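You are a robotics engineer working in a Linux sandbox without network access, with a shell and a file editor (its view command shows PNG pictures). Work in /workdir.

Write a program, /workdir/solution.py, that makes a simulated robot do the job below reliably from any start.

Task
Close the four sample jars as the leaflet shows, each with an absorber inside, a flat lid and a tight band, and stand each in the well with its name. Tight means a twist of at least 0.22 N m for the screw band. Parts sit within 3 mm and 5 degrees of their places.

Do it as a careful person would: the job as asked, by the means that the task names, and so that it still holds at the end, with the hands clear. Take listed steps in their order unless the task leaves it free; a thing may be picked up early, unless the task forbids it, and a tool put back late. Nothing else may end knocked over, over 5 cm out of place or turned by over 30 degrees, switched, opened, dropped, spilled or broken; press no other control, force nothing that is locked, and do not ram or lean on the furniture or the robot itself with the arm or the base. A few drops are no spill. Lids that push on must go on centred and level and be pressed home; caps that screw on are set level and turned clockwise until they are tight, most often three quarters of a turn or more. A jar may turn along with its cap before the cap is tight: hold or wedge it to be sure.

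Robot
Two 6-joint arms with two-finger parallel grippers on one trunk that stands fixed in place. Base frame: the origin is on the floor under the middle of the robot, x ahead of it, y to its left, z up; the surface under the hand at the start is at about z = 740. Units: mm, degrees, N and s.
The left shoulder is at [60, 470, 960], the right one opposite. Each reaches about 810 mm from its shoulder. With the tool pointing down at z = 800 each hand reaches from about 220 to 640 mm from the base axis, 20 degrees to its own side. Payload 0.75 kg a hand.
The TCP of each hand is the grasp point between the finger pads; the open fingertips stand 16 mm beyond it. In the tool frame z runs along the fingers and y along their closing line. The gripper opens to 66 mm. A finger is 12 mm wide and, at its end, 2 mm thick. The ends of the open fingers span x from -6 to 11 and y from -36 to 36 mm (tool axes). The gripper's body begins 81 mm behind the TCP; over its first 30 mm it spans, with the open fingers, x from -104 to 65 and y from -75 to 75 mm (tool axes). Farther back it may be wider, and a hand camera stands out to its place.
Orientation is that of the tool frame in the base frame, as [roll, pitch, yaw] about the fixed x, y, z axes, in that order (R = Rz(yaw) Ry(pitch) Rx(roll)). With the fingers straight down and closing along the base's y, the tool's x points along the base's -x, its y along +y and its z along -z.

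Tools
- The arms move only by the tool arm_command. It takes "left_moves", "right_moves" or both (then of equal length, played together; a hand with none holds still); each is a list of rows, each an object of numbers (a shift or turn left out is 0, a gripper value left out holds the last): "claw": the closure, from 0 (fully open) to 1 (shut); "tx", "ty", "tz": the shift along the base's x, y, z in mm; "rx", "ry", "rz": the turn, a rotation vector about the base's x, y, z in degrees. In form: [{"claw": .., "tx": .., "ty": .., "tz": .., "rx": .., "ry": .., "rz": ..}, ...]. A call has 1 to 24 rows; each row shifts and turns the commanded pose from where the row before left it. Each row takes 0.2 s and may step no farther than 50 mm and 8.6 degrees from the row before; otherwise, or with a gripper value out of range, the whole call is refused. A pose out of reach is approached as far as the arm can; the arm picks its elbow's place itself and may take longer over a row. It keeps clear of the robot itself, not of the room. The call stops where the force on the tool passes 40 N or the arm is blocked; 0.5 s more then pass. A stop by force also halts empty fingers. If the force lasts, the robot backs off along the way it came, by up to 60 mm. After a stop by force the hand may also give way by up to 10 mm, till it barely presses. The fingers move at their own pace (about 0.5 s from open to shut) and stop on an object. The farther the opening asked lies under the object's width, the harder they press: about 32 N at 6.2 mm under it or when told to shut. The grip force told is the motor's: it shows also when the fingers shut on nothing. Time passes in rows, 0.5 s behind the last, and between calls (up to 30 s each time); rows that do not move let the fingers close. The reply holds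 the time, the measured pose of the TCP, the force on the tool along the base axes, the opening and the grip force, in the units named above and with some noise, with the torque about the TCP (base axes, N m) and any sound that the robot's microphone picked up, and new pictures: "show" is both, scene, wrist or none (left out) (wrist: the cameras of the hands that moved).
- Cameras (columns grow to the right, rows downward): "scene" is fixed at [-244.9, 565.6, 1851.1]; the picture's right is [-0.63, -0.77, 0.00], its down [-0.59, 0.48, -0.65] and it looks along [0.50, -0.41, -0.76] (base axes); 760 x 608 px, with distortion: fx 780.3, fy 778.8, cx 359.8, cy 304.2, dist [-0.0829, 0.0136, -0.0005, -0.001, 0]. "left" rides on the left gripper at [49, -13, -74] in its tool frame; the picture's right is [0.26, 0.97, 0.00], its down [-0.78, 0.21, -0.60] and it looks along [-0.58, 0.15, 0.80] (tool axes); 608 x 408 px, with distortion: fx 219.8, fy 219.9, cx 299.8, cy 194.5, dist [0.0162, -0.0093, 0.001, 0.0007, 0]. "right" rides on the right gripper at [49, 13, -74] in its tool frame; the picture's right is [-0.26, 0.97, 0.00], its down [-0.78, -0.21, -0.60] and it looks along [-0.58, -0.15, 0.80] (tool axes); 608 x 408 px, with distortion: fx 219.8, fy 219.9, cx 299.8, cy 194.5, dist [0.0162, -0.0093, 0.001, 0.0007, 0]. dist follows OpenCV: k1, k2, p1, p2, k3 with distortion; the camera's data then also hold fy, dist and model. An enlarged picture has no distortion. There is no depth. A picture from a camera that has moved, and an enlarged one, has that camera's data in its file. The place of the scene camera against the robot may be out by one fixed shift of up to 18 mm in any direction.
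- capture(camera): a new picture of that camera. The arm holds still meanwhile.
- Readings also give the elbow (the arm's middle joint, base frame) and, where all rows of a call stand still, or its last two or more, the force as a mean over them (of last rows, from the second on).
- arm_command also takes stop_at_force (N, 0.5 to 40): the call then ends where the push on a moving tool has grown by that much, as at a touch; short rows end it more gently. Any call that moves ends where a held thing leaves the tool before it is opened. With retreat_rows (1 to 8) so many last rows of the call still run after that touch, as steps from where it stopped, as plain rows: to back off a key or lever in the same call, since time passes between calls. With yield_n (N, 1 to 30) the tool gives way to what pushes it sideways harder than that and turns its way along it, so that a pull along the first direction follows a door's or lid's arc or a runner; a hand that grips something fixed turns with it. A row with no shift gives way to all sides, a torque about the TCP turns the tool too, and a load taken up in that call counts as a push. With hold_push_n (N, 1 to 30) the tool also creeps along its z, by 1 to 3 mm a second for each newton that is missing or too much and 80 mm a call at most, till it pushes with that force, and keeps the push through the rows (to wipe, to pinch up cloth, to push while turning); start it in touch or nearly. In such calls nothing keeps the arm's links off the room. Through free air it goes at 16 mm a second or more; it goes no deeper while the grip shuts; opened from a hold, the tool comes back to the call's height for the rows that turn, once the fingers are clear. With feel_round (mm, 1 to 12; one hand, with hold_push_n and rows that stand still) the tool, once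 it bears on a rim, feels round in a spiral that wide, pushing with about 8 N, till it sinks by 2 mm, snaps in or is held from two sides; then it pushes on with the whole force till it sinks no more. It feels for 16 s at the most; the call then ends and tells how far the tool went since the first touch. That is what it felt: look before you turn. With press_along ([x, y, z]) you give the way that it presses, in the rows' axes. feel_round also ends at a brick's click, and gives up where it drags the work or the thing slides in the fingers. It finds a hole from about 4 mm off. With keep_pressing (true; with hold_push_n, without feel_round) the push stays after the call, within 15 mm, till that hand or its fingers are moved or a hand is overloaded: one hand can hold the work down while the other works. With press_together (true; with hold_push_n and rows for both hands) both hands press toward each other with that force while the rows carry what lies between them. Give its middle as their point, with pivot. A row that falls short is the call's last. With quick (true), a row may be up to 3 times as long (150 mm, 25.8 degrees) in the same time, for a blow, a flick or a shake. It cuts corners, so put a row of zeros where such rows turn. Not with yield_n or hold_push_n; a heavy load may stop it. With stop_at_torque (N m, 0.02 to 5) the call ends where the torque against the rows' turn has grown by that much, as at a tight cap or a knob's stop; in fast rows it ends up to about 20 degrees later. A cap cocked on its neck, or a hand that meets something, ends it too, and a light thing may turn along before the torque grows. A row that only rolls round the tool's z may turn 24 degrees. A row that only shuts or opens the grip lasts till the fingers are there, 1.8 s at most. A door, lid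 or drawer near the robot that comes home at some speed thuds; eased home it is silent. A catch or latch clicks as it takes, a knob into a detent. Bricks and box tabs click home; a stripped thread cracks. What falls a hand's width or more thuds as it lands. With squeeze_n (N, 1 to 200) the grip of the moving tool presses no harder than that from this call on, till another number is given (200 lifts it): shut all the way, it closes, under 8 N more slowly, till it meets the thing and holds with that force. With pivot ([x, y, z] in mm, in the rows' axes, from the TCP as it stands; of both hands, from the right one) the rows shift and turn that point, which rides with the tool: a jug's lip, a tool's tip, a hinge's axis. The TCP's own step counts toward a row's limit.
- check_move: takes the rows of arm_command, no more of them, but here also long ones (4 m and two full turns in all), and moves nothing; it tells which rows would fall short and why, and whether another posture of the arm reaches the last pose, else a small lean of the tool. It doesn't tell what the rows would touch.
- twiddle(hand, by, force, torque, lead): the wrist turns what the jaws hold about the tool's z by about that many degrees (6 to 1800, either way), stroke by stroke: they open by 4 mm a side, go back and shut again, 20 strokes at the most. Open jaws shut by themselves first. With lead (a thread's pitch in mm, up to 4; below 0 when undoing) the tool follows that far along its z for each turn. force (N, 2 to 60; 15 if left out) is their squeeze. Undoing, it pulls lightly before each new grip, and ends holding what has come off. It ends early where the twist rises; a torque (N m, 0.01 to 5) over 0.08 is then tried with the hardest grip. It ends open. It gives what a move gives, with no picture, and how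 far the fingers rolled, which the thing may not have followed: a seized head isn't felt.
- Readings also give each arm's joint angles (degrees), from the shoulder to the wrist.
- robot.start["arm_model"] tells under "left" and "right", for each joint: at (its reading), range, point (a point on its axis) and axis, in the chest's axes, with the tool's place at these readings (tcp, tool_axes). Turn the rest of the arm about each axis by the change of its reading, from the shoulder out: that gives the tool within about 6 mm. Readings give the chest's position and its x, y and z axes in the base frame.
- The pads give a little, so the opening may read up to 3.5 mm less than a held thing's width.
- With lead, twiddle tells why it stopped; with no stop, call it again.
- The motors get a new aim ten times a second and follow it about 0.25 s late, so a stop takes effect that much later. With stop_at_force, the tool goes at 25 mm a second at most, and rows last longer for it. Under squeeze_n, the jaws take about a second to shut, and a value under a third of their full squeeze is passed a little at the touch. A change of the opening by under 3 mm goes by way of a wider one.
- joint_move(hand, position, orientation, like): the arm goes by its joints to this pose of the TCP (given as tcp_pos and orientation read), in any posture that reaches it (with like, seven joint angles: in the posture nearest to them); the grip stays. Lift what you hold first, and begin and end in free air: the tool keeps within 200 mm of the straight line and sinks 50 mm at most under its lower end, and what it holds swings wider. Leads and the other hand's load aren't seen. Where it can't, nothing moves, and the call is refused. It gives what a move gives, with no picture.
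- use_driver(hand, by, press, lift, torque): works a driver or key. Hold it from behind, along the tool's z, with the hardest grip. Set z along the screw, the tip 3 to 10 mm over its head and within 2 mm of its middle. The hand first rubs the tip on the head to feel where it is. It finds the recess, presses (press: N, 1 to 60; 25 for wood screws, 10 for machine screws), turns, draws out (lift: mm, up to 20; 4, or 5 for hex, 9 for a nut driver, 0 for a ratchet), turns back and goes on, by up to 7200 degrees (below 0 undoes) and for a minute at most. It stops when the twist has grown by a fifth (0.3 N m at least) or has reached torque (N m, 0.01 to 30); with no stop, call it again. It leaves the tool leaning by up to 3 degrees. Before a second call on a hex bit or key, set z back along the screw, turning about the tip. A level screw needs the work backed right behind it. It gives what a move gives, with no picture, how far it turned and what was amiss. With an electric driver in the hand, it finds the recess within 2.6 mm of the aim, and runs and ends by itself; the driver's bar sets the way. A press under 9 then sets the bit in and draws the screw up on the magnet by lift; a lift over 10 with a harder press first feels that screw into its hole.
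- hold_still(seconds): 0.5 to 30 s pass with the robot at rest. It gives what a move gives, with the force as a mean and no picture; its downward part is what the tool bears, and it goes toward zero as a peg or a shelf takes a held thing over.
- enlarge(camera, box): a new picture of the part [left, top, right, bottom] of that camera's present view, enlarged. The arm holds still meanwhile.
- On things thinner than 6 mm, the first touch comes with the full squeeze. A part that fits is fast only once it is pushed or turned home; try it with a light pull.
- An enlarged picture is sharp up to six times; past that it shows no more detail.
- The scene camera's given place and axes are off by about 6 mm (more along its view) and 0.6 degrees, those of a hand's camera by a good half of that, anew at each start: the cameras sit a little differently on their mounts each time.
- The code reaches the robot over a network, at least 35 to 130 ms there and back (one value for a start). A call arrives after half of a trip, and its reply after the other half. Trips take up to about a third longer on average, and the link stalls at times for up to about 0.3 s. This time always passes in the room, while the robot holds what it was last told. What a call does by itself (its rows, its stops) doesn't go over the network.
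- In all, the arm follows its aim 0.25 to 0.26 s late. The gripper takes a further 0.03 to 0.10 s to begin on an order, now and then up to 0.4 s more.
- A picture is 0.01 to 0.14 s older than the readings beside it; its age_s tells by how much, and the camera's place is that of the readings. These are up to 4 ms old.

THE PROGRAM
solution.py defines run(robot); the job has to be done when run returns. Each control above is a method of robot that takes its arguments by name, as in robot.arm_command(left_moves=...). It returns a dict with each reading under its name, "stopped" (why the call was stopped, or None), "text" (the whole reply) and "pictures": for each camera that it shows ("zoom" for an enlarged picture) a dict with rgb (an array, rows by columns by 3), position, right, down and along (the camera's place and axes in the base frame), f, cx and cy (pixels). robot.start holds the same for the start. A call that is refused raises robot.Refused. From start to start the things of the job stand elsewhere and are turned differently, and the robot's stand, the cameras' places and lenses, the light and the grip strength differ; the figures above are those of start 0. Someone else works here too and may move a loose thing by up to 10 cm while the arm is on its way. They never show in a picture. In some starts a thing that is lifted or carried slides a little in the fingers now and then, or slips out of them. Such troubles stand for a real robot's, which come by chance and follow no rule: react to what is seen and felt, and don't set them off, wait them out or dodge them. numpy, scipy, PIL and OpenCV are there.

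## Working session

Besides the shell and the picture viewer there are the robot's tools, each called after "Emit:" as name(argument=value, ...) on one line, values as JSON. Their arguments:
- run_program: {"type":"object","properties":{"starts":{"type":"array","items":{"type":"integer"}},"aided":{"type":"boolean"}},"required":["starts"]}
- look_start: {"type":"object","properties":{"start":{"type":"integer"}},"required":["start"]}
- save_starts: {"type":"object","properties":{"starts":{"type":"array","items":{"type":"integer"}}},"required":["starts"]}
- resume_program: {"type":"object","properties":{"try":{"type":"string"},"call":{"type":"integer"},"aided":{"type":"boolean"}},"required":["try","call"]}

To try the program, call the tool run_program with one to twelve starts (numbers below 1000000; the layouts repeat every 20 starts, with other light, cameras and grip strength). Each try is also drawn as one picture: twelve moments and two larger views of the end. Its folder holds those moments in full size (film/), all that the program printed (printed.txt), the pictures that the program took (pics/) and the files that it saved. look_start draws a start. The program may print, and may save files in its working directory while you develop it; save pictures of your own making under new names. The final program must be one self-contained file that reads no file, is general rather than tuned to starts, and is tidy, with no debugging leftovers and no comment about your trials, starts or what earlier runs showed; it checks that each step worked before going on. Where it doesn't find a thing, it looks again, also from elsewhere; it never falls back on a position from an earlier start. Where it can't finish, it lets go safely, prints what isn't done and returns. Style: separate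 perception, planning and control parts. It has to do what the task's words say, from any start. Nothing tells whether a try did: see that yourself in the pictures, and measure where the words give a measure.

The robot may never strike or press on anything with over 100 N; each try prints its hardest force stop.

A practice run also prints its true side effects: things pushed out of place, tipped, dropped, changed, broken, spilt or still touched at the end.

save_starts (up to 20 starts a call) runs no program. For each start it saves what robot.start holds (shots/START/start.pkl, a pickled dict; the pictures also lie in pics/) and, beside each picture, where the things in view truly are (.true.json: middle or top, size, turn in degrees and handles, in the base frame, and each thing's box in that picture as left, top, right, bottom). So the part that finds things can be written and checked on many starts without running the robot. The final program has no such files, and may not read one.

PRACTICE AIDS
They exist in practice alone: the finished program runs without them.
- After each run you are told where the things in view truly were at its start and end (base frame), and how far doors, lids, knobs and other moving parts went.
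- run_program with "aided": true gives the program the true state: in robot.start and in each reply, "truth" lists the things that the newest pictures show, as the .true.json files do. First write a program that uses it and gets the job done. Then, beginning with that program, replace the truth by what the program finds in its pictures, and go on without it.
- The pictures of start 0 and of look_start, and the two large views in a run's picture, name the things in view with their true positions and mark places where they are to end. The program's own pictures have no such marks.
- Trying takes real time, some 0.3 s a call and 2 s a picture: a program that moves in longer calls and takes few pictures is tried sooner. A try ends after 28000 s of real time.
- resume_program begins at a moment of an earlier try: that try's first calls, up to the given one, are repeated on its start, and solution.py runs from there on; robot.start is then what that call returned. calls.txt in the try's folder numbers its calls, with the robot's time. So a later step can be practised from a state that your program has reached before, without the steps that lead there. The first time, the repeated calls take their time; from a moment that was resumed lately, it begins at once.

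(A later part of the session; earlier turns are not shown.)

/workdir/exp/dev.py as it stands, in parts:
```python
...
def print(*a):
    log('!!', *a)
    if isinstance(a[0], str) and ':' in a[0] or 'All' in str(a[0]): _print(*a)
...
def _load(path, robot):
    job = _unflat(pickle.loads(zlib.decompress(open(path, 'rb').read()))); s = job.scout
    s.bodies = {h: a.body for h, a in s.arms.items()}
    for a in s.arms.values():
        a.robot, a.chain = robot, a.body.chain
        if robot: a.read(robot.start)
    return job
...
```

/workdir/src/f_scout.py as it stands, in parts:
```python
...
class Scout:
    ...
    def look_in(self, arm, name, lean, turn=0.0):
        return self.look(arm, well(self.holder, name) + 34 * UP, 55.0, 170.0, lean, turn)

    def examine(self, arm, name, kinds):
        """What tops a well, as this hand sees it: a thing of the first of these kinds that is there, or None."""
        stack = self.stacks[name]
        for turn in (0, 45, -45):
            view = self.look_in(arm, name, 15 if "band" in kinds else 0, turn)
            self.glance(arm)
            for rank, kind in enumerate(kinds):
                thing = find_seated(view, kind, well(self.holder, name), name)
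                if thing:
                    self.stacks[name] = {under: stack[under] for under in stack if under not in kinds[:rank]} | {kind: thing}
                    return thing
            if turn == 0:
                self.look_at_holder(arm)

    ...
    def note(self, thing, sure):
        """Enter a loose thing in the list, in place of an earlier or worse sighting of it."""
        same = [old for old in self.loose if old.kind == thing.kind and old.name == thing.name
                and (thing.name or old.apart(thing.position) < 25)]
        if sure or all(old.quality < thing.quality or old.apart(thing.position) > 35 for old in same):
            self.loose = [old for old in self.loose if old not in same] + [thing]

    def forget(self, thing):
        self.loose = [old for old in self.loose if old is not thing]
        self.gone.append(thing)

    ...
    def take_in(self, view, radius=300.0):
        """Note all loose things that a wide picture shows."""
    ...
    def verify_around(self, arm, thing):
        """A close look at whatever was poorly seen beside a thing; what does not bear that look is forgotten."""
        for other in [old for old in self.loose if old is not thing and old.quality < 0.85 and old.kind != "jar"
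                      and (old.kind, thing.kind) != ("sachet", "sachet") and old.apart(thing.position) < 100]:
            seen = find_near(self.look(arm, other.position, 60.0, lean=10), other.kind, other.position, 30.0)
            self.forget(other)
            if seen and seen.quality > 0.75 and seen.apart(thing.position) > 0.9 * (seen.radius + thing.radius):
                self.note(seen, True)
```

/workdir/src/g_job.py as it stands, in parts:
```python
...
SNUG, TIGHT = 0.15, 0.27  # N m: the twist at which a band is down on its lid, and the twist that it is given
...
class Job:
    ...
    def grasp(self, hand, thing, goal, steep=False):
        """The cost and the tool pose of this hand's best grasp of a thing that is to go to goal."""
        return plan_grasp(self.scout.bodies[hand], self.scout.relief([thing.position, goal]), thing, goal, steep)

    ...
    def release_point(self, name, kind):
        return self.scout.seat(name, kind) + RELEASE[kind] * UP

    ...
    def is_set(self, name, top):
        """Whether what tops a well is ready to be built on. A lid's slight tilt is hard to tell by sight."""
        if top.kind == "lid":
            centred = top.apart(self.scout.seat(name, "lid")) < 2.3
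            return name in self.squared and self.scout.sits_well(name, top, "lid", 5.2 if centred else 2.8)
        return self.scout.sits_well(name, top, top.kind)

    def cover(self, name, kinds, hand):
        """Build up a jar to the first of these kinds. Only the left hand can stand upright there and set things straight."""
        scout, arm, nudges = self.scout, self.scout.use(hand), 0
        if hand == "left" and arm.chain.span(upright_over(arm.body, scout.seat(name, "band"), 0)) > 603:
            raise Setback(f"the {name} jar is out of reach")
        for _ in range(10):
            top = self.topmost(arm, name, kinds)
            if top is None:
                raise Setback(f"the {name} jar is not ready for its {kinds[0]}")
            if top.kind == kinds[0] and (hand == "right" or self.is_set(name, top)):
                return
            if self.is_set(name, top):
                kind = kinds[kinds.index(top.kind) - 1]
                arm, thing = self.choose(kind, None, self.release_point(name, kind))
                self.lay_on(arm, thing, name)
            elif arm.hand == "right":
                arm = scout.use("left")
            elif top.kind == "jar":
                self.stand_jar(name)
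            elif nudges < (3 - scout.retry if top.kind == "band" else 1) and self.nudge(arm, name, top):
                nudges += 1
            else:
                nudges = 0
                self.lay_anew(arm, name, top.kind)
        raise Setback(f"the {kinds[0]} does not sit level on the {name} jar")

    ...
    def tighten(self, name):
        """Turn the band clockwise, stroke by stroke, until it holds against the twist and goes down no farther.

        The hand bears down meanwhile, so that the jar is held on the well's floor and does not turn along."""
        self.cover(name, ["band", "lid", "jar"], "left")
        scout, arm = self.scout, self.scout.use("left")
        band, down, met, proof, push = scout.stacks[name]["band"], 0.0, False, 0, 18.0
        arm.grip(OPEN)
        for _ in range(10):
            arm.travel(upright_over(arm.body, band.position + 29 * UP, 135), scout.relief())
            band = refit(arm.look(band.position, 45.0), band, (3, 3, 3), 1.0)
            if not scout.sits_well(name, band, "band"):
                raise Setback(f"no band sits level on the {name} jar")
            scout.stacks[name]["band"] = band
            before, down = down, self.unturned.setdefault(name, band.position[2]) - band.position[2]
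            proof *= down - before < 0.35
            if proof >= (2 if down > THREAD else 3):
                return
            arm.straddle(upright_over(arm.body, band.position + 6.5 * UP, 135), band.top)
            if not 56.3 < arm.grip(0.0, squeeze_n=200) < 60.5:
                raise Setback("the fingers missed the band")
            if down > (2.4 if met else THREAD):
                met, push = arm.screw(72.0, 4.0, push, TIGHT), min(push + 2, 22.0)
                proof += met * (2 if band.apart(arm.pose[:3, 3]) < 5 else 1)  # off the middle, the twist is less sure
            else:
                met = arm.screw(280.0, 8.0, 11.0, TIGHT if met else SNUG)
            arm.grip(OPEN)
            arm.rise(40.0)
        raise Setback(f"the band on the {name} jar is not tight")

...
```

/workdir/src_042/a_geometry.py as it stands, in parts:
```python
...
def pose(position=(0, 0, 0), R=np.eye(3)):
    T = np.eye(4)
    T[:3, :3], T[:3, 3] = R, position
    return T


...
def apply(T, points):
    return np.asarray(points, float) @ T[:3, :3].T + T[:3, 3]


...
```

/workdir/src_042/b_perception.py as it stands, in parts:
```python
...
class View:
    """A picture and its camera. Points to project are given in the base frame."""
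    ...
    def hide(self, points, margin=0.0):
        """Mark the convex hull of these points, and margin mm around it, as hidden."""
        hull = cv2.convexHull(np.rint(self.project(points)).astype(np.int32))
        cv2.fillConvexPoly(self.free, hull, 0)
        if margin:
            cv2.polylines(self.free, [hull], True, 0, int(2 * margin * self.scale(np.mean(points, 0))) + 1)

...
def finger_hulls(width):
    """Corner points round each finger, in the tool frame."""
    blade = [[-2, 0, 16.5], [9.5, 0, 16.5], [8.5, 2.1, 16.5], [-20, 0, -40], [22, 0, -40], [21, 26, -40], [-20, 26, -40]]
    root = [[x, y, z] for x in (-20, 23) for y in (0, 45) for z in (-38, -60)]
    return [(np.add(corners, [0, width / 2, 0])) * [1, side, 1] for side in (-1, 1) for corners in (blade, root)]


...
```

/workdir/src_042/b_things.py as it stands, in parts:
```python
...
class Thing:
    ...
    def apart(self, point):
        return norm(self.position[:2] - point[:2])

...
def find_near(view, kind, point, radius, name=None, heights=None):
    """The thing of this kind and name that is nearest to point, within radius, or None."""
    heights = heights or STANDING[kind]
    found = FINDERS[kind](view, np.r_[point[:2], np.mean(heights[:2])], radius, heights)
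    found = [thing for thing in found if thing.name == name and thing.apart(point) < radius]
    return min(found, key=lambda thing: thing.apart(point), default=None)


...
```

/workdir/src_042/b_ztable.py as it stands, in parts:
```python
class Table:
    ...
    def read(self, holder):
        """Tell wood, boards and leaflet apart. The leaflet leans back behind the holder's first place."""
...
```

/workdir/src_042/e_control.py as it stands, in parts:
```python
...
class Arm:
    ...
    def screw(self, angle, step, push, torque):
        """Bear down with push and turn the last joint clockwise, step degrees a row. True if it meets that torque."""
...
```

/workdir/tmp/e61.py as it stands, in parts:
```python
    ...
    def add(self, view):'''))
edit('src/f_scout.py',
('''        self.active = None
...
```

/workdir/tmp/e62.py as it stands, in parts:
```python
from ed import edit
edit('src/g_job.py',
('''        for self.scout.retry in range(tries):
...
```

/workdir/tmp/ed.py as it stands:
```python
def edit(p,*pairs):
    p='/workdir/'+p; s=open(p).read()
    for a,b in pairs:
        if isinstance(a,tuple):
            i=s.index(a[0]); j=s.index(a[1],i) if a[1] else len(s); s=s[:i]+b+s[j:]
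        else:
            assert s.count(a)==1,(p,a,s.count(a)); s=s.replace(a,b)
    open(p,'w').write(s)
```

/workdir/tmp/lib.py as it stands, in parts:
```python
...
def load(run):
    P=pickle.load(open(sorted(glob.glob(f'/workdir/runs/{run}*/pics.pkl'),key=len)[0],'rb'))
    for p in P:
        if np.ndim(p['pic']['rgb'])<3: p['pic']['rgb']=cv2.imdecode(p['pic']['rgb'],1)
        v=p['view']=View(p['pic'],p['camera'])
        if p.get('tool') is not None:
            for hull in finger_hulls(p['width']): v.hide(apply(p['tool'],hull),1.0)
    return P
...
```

```bash
cd /workdir; cat src/e_control.py
```

```text
# ========================================================================= control

# How far the aim must lead each joint to turn it down (row 0) or up (row 1) against friction and
# sag, with the wrist 500 mm out, and what each further mm adds.
LEAD = np.array([[-0.13, -2.62, -0.8, -0.15, -0.08, -0.2], [0.13, -0.2, -0.28, 0.15, 0.28, 0.27]])
LEAD_GROWTH = np.array([[0, -0.0043, -0.0004, 0, 0, 0], [0, -0.0013, -0.002, 0, 0, 0]])


class Setback(Exception):
    """Something went wrong that another try may mend."""


class Arm:
    """One arm. Poses given to it and told by it are true poses in the base frame."""

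    def __init__(self, robot, hand, body):
        self.robot, self.hand, self.body, self.chain = robot, hand, body, body.chain
        self.bias, self.way = np.zeros(6), np.zeros(6, int)
        self.read(robot.start)
        self.aim, self.aim_known = self.read_pose, False
        self.held = None  # the thing between the fingers, in the tool frame
        self.opening = OPEN  # how far the fingers were last opened

    def read(self, reply):
        self.read_pose = pose(reply[self.hand + "_tcp_pos"], from_rpy(reply[self.hand + "_orientation"]))
        self.q = self.chain.inverse(self.read_pose)
        self.width = reply[self.hand + "_width"]
        self.force = np.array(reply[self.hand + "_ft_force"])
        self.torque = np.array(reply[self.hand + "_ft_torque"])
        self.reply = reply

    def call(self, control, **arguments):
        try:
            return getattr(self.robot, control)(**arguments)
        except self.robot.Refused as refusal:
            raise Setback(f"{control} was refused: {refusal}") from None

    @property
    def pose(self):
        return self.body.tool(self.q)

    def leads(self, q):
        wrist = apply(self.chain.forward(q), self.chain.wrist_in_tool) - self.chain.shoulder
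        return LEAD + LEAD_GROWTH * (norm(wrist[:2]) - 500) + self.bias

    def reset_aim(self):
        """Set the robot's commanded pose outright, which rows alone only shift. In free air only."""
        self.aim = self.chain.forward(self.q + self.leads(self.q).mean(0))
        self.read(self.call("joint_move", hand=self.hand, position=self.aim[:3, 3].tolist(),
                            orientation=to_rpy(self.aim[:3, :3]).tolist(), like=np.insert(self.q, 2, 0).tolist()))
        self.aim_known = True

    def send(self, aims, width=None, rest=0, **options):
        """Play a list of aims (poses as read), then rest rows."""
        rows, last = [], self.aim
        for aim in aims:
            shift, turn = aim[:3, 3] - last[:3, 3], rotvec(aim[:3, :3] @ last[:3, :3].T)
            parts = int(max(norm(shift) / 48, norm(turn) / 8.4)) + 1
            step = np.r_[shift, turn] / parts
            rows += [dict(zip(("tx", "ty", "tz", "rx", "ry", "rz"), step.tolist())) for _ in range(parts)]
            last = aim
        rows += [{"tz": 0.0} for _ in range(rest)]
        if width is not None:
            rows[0]["claw"] = float(np.clip(1 - width / OPEN, 0, 1))
        for first in range(0, len(rows), 24):
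            self.read(self.call("arm_command", **{self.hand + "_moves": rows[first:first + 24]}, **options))
            if self.reply["stopped"]:
                self.aim, self.aim_known = self.read_pose, False
                raise Setback(f"the {self.hand} arm stopped: {self.reply['stopped']}")
            self.aim_known &= "out of reach" not in self.reply["text"]
        self.aim = last

    def follow(self, path, learn=True):
        """Take the joints along path, the aim leading each by its friction."""
        path = np.vstack([self.q, path])
        aims, stands = [], self.q.copy()
        for k in range(1, len(path)):
            ahead = path[min(k + 1, len(path) - 1)] - stands
            moves = np.abs(ahead) > 0.04
            self.way = np.where(moves, np.sign(ahead), self.way).astype(int)
            stands = np.where(moves, path[k], stands)
            down, up = self.leads(path[k])
            aims.append(self.chain.forward(path[k] + (up + down) / 2 + self.way * (up - down) / 2))
        self.send(aims, rest=1)
        if learn:
            self.bias += 0.25 * np.clip(path[-1] - self.q, -0.5, 0.5)

    @staticmethod
    def eased(rows):
        """Fractions of the way for each row, slow at both ends."""
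        speeds = np.minimum(1.0, np.minimum(np.arange(1, rows + 3), np.arange(rows + 2, 0, -1)) / 3.0)
        return np.cumsum(speeds) / speeds.sum()

    def move(self, target, step=35.0):
        """Go to target through free air by the joints, about step mm a row."""
        if not self.aim_known:
            self.reset_aim()
        goal = self.body.joints(target)
        rows = max(norm(target[:3, 3] - self.pose[:3, 3]) / step, np.abs(goal - self.q).max() / 7.0)
        self.follow([self.q + f * (goal - self.q) for f in self.eased(int(rows) + 1)])

    def slide(self, target, step=8.0, learn=True):
        """Go to target in a straight line, about step mm a row. learn: nothing is touched on the way."""
        now = self.pose
        shift, turn = target[:3, 3] - now[:3, 3], rotvec(target[:3, :3] @ now[:3, :3].T)
        fractions = self.eased(int(max(norm(shift) / step, norm(turn) / 5.0)) + 1)
        self.follow([self.body.joints(pose(now[:3, 3] + f * shift, rot(f * turn) @ now[:3, :3])) for f in fractions], learn)

    def rise(self, height):
        """Draw the hand straight up from whatever it is at."""
        if self.aim_known:
            self.slide(drawn_in(self.body, shifted(self.pose, height * UP), 598.0), learn=False)
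        else:
            self.send([shifted(self.aim, height * UP * k / 8) for k in range(1, 9)], rest=1)
            self.reset_aim()

    def travel(self, goal, relief):
        """Go to goal over everything on the table."""
        solid = np.vstack([hand_points(self.width)] + ([self.held.hull()] if self.held else []))
        route = plan_route(self.body, relief, self.pose, goal, solid)
        if not self.aim_known:
            self.reset_aim()
        if norm((route[0] - self.pose)[:3, 3]) > 4:
            self.slide(route[0], step=20.0)
        for T in route[1:]:
            self.move(T)
        if route[-1] is not goal:
            self.slide(goal, step=15.0)

    def creep(self, change):
        """Add change to the joints' aims in rows so short that the arm does not shake."""
        down, up = self.leads(self.q)
        way = np.where(change != 0, np.sign(change), self.way).astype(int)
        start = self.chain.inverse(self.aim)
        change = change + 0.4 * (way - self.way) * (up - down)
        rows = int(norm(self.chain.forward(start + change)[:3, 3] - self.aim[:3, 3]) / 0.5) + 1
        self.way = way
        self.send([self.chain.forward(start + change * k / rows) for k in range(1, rows + 1)])

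    def slopes(self, point):
        """How far a point of the tool moves for a degree of each joint."""
        return np.transpose([apply(self.body.tool(self.q + turn), point) for turn in np.eye(6) * 0.01]
                            - apply(self.pose, point)) / 0.01

    def settle(self):
        """Take the lead off the shoulder, so that friction holds it while other joints move."""
        if self.way[1]:
            self.send([self.chain.forward(self.chain.inverse(self.aim) - [0, 0.8 * self.way[1], 0, 0, 0, 0])])
            self.way[1] = 0

    def trim(self, point, goal, within=0.5, tries=6, tall=np.inf):
        """Bring a point of the tool to within mm of goal across and tall mm in height, without the shoulder."""
        allowed = abs(goal[2] - apply(self.pose, point)[2]) + 4.0  # so as not to press on and on
        for _ in range(tries):
            error = goal - apply(self.pose, point)
            joints = [0, 2, 4] if abs(error[2]) > tall and allowed > 0 else [0, 4]
            if norm(error[:2]) < within and len(joints) == 2:
                break
            slopes, change = self.slopes(point)[:len(joints), joints], np.zeros(6)
            turns = np.linalg.solve(slopes.T @ slopes + 0.3 * np.eye(len(joints)), slopes.T @ error[:len(joints)])
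            change[joints] = 0.85 * turns * (np.abs(turns) * np.linalg.norm(slopes, axis=0) > 0.5 * within)
            allowed -= 0.85 * abs(error[2]) * (len(joints) == 3)
            self.creep(change)

    def approach(self, T, point=(0, 0, 0), within=0.8, tall=0.8, back=4 * UP):
        """Come to T from a little way back, with a point of the tool as exactly placed as asked."""
        self.slide(shifted(T, back), step=4.0, learn=False)
        self.settle()
        self.trim(np.asarray(point, float), apply(T, point), within, 9, tall)

    def come_round(self, T, within, tall, back=4 * UP):
        """Come down to T with the open fingers round a thing."""
        self.approach(T, within=within, tall=tall, back=back)
        if self.pose[2, 3] > T[2, 3] + 4.5:
            raise Setback("the fingers have come down on something")

    def place(self, T, point):
        """Bring a point of the tool to where it is at T, in a new run-up if it has come to rest beside that."""
        for _ in range(3):
            self.approach(T, point, 0.4, 1.5)
            if norm((apply(T, point) - apply(self.pose, point))[:2]) < 1.5:
                return
            self.rise(7.0)

    def sink(self, point, goal, within=0.45, back=UP):
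        """Let a point of the tool down to goal in short steps, keeping it in line. False if it is held up."""
        def height():
            return (apply(self.pose, point)[2] - goal[2]) / back[2]

        lag = 0.0
        while lag < (5 if self.force[2] > 7.5 else 14):  # friction alone makes it lag too
            before = height()
            if before < 0.5:
                return True
            self.trim(point, goal + before * back, within, tries=3)
            step = min(before + 0.3, 2.0)
            change = self.body.joints(shifted(self.pose, -step * back)) - self.q
            self.creep(change * (np.abs(change) > 0.02))
            lag = max(0.0, lag + step - before + height())
        return False

    def straddle(self, T, top, back=UP):
        """Come down to T with the open fingers round a thing that leaves them little room; top is its height there."""
        entry = (top + 2.0 - apply(T, hand_points(self.width))[:, 2].min()) * back
        self.approach(shifted(T, entry), within=1.0, tall=2.0, back=2 * back)
        if not self.sink(np.zeros(3), T[:3, 3], 0.9, back):
            raise Setback("the fingers have come down on something")
        self.trim(np.zeros(3), T[:3, 3], 0.8, 4, 1.2)

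    def feel_round(self, width):
        """Press down and feel in a spiral for the way in."""
        self.read(self.call("arm_command", **{self.hand + "_moves": [{"tz": 0.0}] * 4}, hold_push_n=6,
                            feel_round=width, press_along=(-UP).tolist()))
        self.aim, self.aim_known = self.read_pose, False

    def screw(self, angle, step, push, torque):
        """Bear down with push and turn the last joint clockwise, step degrees a row. True if it meets that torque."""
        row = dict(zip(("rx", "ry", "rz"), (step * self.aim[:3, 2]).tolist()))
        top, self.aim_known = self.pose[2, 3], False
        for rows in range(int(angle / step), 0, -18):
            self.read(self.call("arm_command", **{self.hand + "_moves": [row] * min(rows, 18)},
                                hold_push_n=push, stop_at_torque=torque))
            self.aim, slid = self.read_pose, top - self.pose[2, 3]
            if self.reply["stopped"] or slid > 12:
                break
        return "torque grew" in (self.reply["stopped"] or "") and slid < 25

    def grip(self, width, **options):
        self.opening = width or self.opening
        self.send([], width=width, rest=1, **options)
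        return self.width

    def look(self, target=None, half=None):
        """A picture from the hand's camera, with the fingers marked; with half, enlarged to so many mm round target."""
        lens, camera = self.body.lens, self.body.camera(self.q)
        if half is None:
            reply = self.call("capture", camera=self.hand)
        else:
            local = apply(inv(camera), target)
            size = np.minimum(half * lens.focal[0] / max(local[2], 30.0) * lens.size / lens.size[1], lens.size / 2 - 1)
            middle = np.clip(lens.project(local), size, lens.size - 1 - size)
            reply = self.call("enlarge", camera=self.hand, box=np.r_[middle - size, middle + size].astype(int).tolist())
        picture = next(iter(reply["pictures"].values()))
        view = View(picture, self.body.camera(self.q) @ inv(self.read_pose @ self.body.stated_mount) @ stated_camera(picture))
        for hull in finger_hulls(self.width):
            view.hide(apply(self.pose, hull), 1.0)
        return view

    def past_load(self, view):
        """The picture just taken, with what the hand holds marked as hiding the rest."""
        if self.held:
            hide_thing(view, self.held.at(self.pose @ self.held.pose))
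        return view
```

```bash
cd /workdir; cat > tmp/t59.py <<'E'
import re,glob,collections,numpy as np
for d in sorted(glob.glob('/workdir/runs/04[12]_*')):
    out=[]; last=None; z0=None
    for l in open(d+'/o.txt'):
        if l.startswith('===== tighten'): out.append('|'); last=None
        m=re.match(r'  grip 0.0 -> ([\d.]+) at \[\s*(\S+)\s+(\S+)\s+([\d.]+)',l)
        if m: z0=float(m[4])
        m=re.match(r'    screw \((\S+), \S+, (\S+), \S+\) (\w+) q5 (\S+) \[\s*\S+\s+\S+\s+([\d.]+)\s*\].*\((\S+), (\S+)\) \((\S+), (\S+)\)',l)
        if m:
            b,j=float(m[7]),float(m[9])
            if m[1]=='72.0':
                dj=(j-last[1]+180)%360-180 if last else 0; dr=((b-j)-(last[0]-last[1])+180)%360-180 if last else 0
                out.append(f"{m[2][:2]}{m[3][0]}s{z0-float(m[5]):.0f}j{-dj:.0f}r{-dr:.0f}")
            last=(b,j)
    print(d[-12:],' '.join(out))
E
python tmp/t59.py
```

```text
041_start127 | 18Ts4j3r1 | 18Ts1j3r1 | 18Ts3j7r1 | 18Ts10j5r-5
041_start128 | 18Ts4j8r-8 20Ts2j5r-5 | 18Ts14j4r1 20Ts11j6r1 | 18Ts5j6r1 | 18Ts11j2r-0 20Ts13j8r-0
041_start129 | 18Ts1j3r1 | 18Ts2j5r-0 | 18Ts4j5r1 20Ts5j6r-0 | 18Ts11j8r-8
041_start130 | 18Ts2j6r-0 | 18Ts10j4r1 | 18Ts1j5r1 | 18Ts7j6r-6
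041_start133 | 18Fs35j9r-9 20Fs36j13r-16 22Fs35j6r-6 22Ts17j5r-13 22Ts12j15r-15 | 18Ts14j7r3 | 18Ts14j12r-0 20Fs36j13r-0 22Ts17j14r-0 | 18Ts18j9r-0 20Ts13j9r-0
041_start135 | 18Ts19j5r124 20Ts4j6r-6 | 18Ts14j4r2 20Ts19j14r-0 | 18Ts3j4r1 | 18Ts3j5r1
041_start136 | | 18Ts14j9r1 | 18Fs35j11r-11 20Fs35j10r-9 22Fs36j14r-13 22Fs35j7r-7 22Fs27j16r-20 22Ts17j21r-21 | 18Ts18j17r1
041_start139 | 18Ts7j6r-6 | 18Ts1j5r1 | 18Ts2j3r1 | 18Ts13j9r-0 20Ts3j6r-0
041_start142 | 18Ts14j5r63 20Ts13j4r26 | 18Ts13j16r3 | 18Ts8j20r1
041_start143 | 18Ts9j8r1 | 18Ts8j8r1 20Ts12j4r-0 | 18Ts2j6r1 20Ts16j8r1 | 18Ts2j10r-10 20Ts14j5r-5
041_start151 | 18Ts25j10r-0 20Fs28j13r-0 22Fs28j4r-0 22Ts20j-0r-0 | 18Ts18j5r1 20Fs27j6r-0 22Fs31j8r-0 22Fs35j10r1 22Ts15j8r-0 | 18Ts20j1r-1 20Ts13j4r-4 | 18Ts14j6r2
041_start154 | 18Ts3j4r1 | 18Ts3j5r2
042_start140 | 18Ts14j7r2 20Ts16j7r1 | 18Fs30j10r1 20Ts18j15r-0 22Ts18j13r-1 | 18Ts23j26r-1 | 18Ts17j16r-16 20Ts17j9r-9
042_start141 | 18Ts3j7r1 | 18Ts3j8r-0 | 18Ts4j6r-1 | 18Ts2j14r-0
042_start144 | 18Fs36j4r-0 20Ts14j9r-0 22Fs36j7r-0 22Fs36j4r1 22Fs36j6r-0 22Fs34j5r-0 22Fs36j7r-0 22Ts13j9r-0 18Fs36j7r-0 20Fs36j14r-0 22Fs39j4r1 22Fs36j7r-1 22Fs30j7r-0 22Ts16j1r1 22Ts14j4r-0 | 18Ts17j7r-7 20Ts14j8r-8 | 18Ts15j4r-0 20Ts18j8r1 | 18Ts14j5r-0
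042_start145 | 18Ts12j8r42 20Ts2j7r-57 | 18Ts0j4r1 | 18Ts12j8r4 20Ts7j7r-1 | 18Ts2j11r-0
042_start146 | 18Ts2j4r2 | 18Ts7j3r-3 | 18Ts13j10r1 20Ts4j4r1
042_start147 | 18Ts10j8r-0 | 18Ts13j5r2 | 18Ts5j4r2 | 18Ts4j9r-9
042_start148 | 18Ts17j12r-12 20Ts21j12r-12 | 18Ts4j7r1 | 18Ts2j11r1 20Ts16j1r-0 | 18Ts12j7r2
042_start149 | 18Ts3j9r-0 | 18Ts7j5r-0 20Ts2j11r-0 | 18Ts7j3r2 20Ts13j7r1 | 18Ts6j5r-5
042_start150 | 18Ts12j8r1 20Ts10j9r-0 | 18Ts14j6r-0 20Ts21j6r1 | 18Ts13j2r-77 20Ts13j7r-7 | 18Ts6j6r1 20Ts8j6r-0
042_start162 | 18Ts13j11r-11 | 18Ts13j9r-0 | 18Ts10j6r1
042_start174 | 18Ts1j6r-6 | 18Ts2j6r-0 | 18Ts9j7r-0 20Ts10j6r1 | 18Ts2j8r-0
042_start176 | 18Ts3j10r1 | 18Ts11j9r1 20Ts6j3r-0 | 18Ts4j2r-0 20Ts6j5r-0 | 18Ts4j5r-5
```

```bash
cd /workdir/tmp; python - <<'E'
from ed import edit
edit('src/g_job.py',
('''                met, push = arm.screw(72.0, 4.0, push, TIGHT), min(push + 2, 22.0)
''','''                height, met = arm.pose[2, 3], arm.screw(72.0, 4.0, push, TIGHT)
                slid = height - arm.pose[2, 3] > 20  # too hard a push slides the fingers down; too light a one lets the jar turn
                push = float(np.clip(push + (-3 if slid else 0 if met else 2), 12, 24))
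'''),
('''            if top.kind == kinds[0] and (hand == "right" or self.is_set(name, top)):
''','''            if top.kind == "lid" and name in self.squared and not self.is_set(name, top):  # shade can feign a slight tilt
                top = scout.examine(arm, name, ["lid"], (60, -60)) or top
            if top.kind == kinds[0] and (hand == "right" or self.is_set(name, top)):
'''))
edit('src/f_scout.py',
('''    def examine(self, arm, name, kinds):''','''    def examine(self, arm, name, kinds, turns=(0, 45, -45)):'''),
('''        for turn in (0, 45, -45):
            view = self.look_in(arm, name, 15 if "band" in kinds else 0, turn)''','''        for turn in turns:
            view = self.look_in(arm, name, 15 if "band" in kinds or turns[0] else 0, turn)'''))
E
cd ..; ./mk.sh dev; cat > tmp/t60.py <<'E'
from lib import *
import zlib
exec(open('/workdir/exp/dev.py').read().split("import zlib\n")[1].split("_a2 = ")[0])
for run,st,pics in (('042_start162','state_376.z',(83,89)),('042_start146',None,(77,81,85))):
    if st is None:
        import re
        st='state_%s.z'%re.findall(r"===== add_sachet \S+ call (\d+)",open(f'/workdir/runs/{run}/o.txt').read())[-1]
    job=_load(f'/workdir/runs/{run}/{st}',None); s=job.scout; s.gone=[]
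    P=pickle.load(open(f'/workdir/runs/{run}/pics.pkl','rb'))
    print(run,[(t.kind,t.position[:2].round().tolist(),round(t.quality,2)) for t in s.loose if t.position[1]>0 or t.kind=='sachet'])
    for i in pics:
        p=P[i]; p['pic']['rgb']=cv2.imdecode(p['pic']['rgb'],1); v=View(p['pic'],p['camera'])
        for hull in finger_hulls(p['width']): v.hide(apply(p['tool'],hull),1.0)
        s.take_in(v); print('  ',i,[(t.kind,t.position[:2].round().tolist(),round(float(t.quality),2)) for t in s.loose if t.position[1]>0 or t.kind=='sachet'])
E
cd tmp; timeout 120 python t60.py
```

```text
042_start162 [('sachet', [584.0, 387.0], 0.8), ('sachet', [570.0, -329.0], 0.8), ('lid', [575.0, 380.0], np.float64(0.72))]
   83 [('sachet', [584.0, 387.0], 0.8), ('lid', [575.0, 380.0], 0.72)]
   89 [('sachet', [584.0, 387.0], 0.8), ('lid', [575.0, 380.0], 0.72)]
042_start146 [('sachet', [379.0, 266.0], 0.8), ('sachet', [560.0, 474.0], 0.8), ('band', [537.0, 496.0], np.float64(0.75)), ('sachet', [540.0, -320.0], 0.8), ('sachet', [539.0, -231.0], 0.8)]
   77 [('sachet', [379.0, 266.0], 0.8), ('sachet', [560.0, 474.0], 0.8), ('band', [537.0, 496.0], 0.75), ('sachet', [573.0, 420.0], 0.8)]
   81 [('sachet', [379.0, 266.0], 0.8), ('sachet', [560.0, 474.0], 0.8), ('band', [537.0, 496.0], 0.75), ('sachet', [573.0, 420.0], 0.8), ('sachet', [601.0, 314.0], 0.8), ('sachet', [588.0, 367.0], 0.8)]
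   85 [('sachet', [379.0, 266.0], 0.8), ('sachet', [560.0, 474.0], 0.8), ('band', [537.0, 496.0], 0.75), ('sachet', [573.0, 420.0], 0.8), ('sachet', [601.0, 314.0], 0.8), ('sachet', [588.0, 367.0], 0.8)]
```

```bash
cd /workdir/tmp; python - <<'E'
from ed import edit
edit('src/f_scout.py',
('''        """A close look at whatever was poorly seen beside a thing; what does not bear that look is forgotten."""
        for other in [old for old in self.loose if old is not thing and old.quality < 0.85 and old.kind != "jar"
                      and (old.kind, thing.kind) != ("sachet", "sachet") and old.apart(thing.position) < 100]:
''','''        """A close look at the poorly seen lids and bands beside a thing; what does not bear that look is forgotten."""
        doubtful = [old for old in self.loose if old.kind in ("lid", "band") and old.quality < 0.85]
        for other in [old for old in doubtful if old is not thing and old.apart(thing.position) < 100]:
'''))
E
cat >> t60.py <<'E'
    i=84 if '162' in run else 159
    p=P[i]; p['pic']['rgb']=cv2.imdecode(p['pic']['rgb'],1); v=View(p['pic'],p['camera'])
    f=[t for t in s.loose if t.kind!='sachet' and t.position[1]>300][0]; r=find_near(v,f.kind,f.position,30); print('   close',r and (r.position,r.quality))
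    sa=find_near(v,'sachet',p['target'],30); s.note(sa,True); goal=job.release_point('spinach','sachet')
    print('   grasp',job.grasp('left',sa,goal)[0]); s.forget(f); print('   grasp',job.grasp('left',sa,goal)[0])
E
timeout 120 python t60.py | grep "close\|grasp"; cd ..; ./mk.sh dev
```

```text
   close None
   grasp inf
   grasp 1.2025211199575763
   close None
   grasp inf
   grasp 1.323711064814482
```

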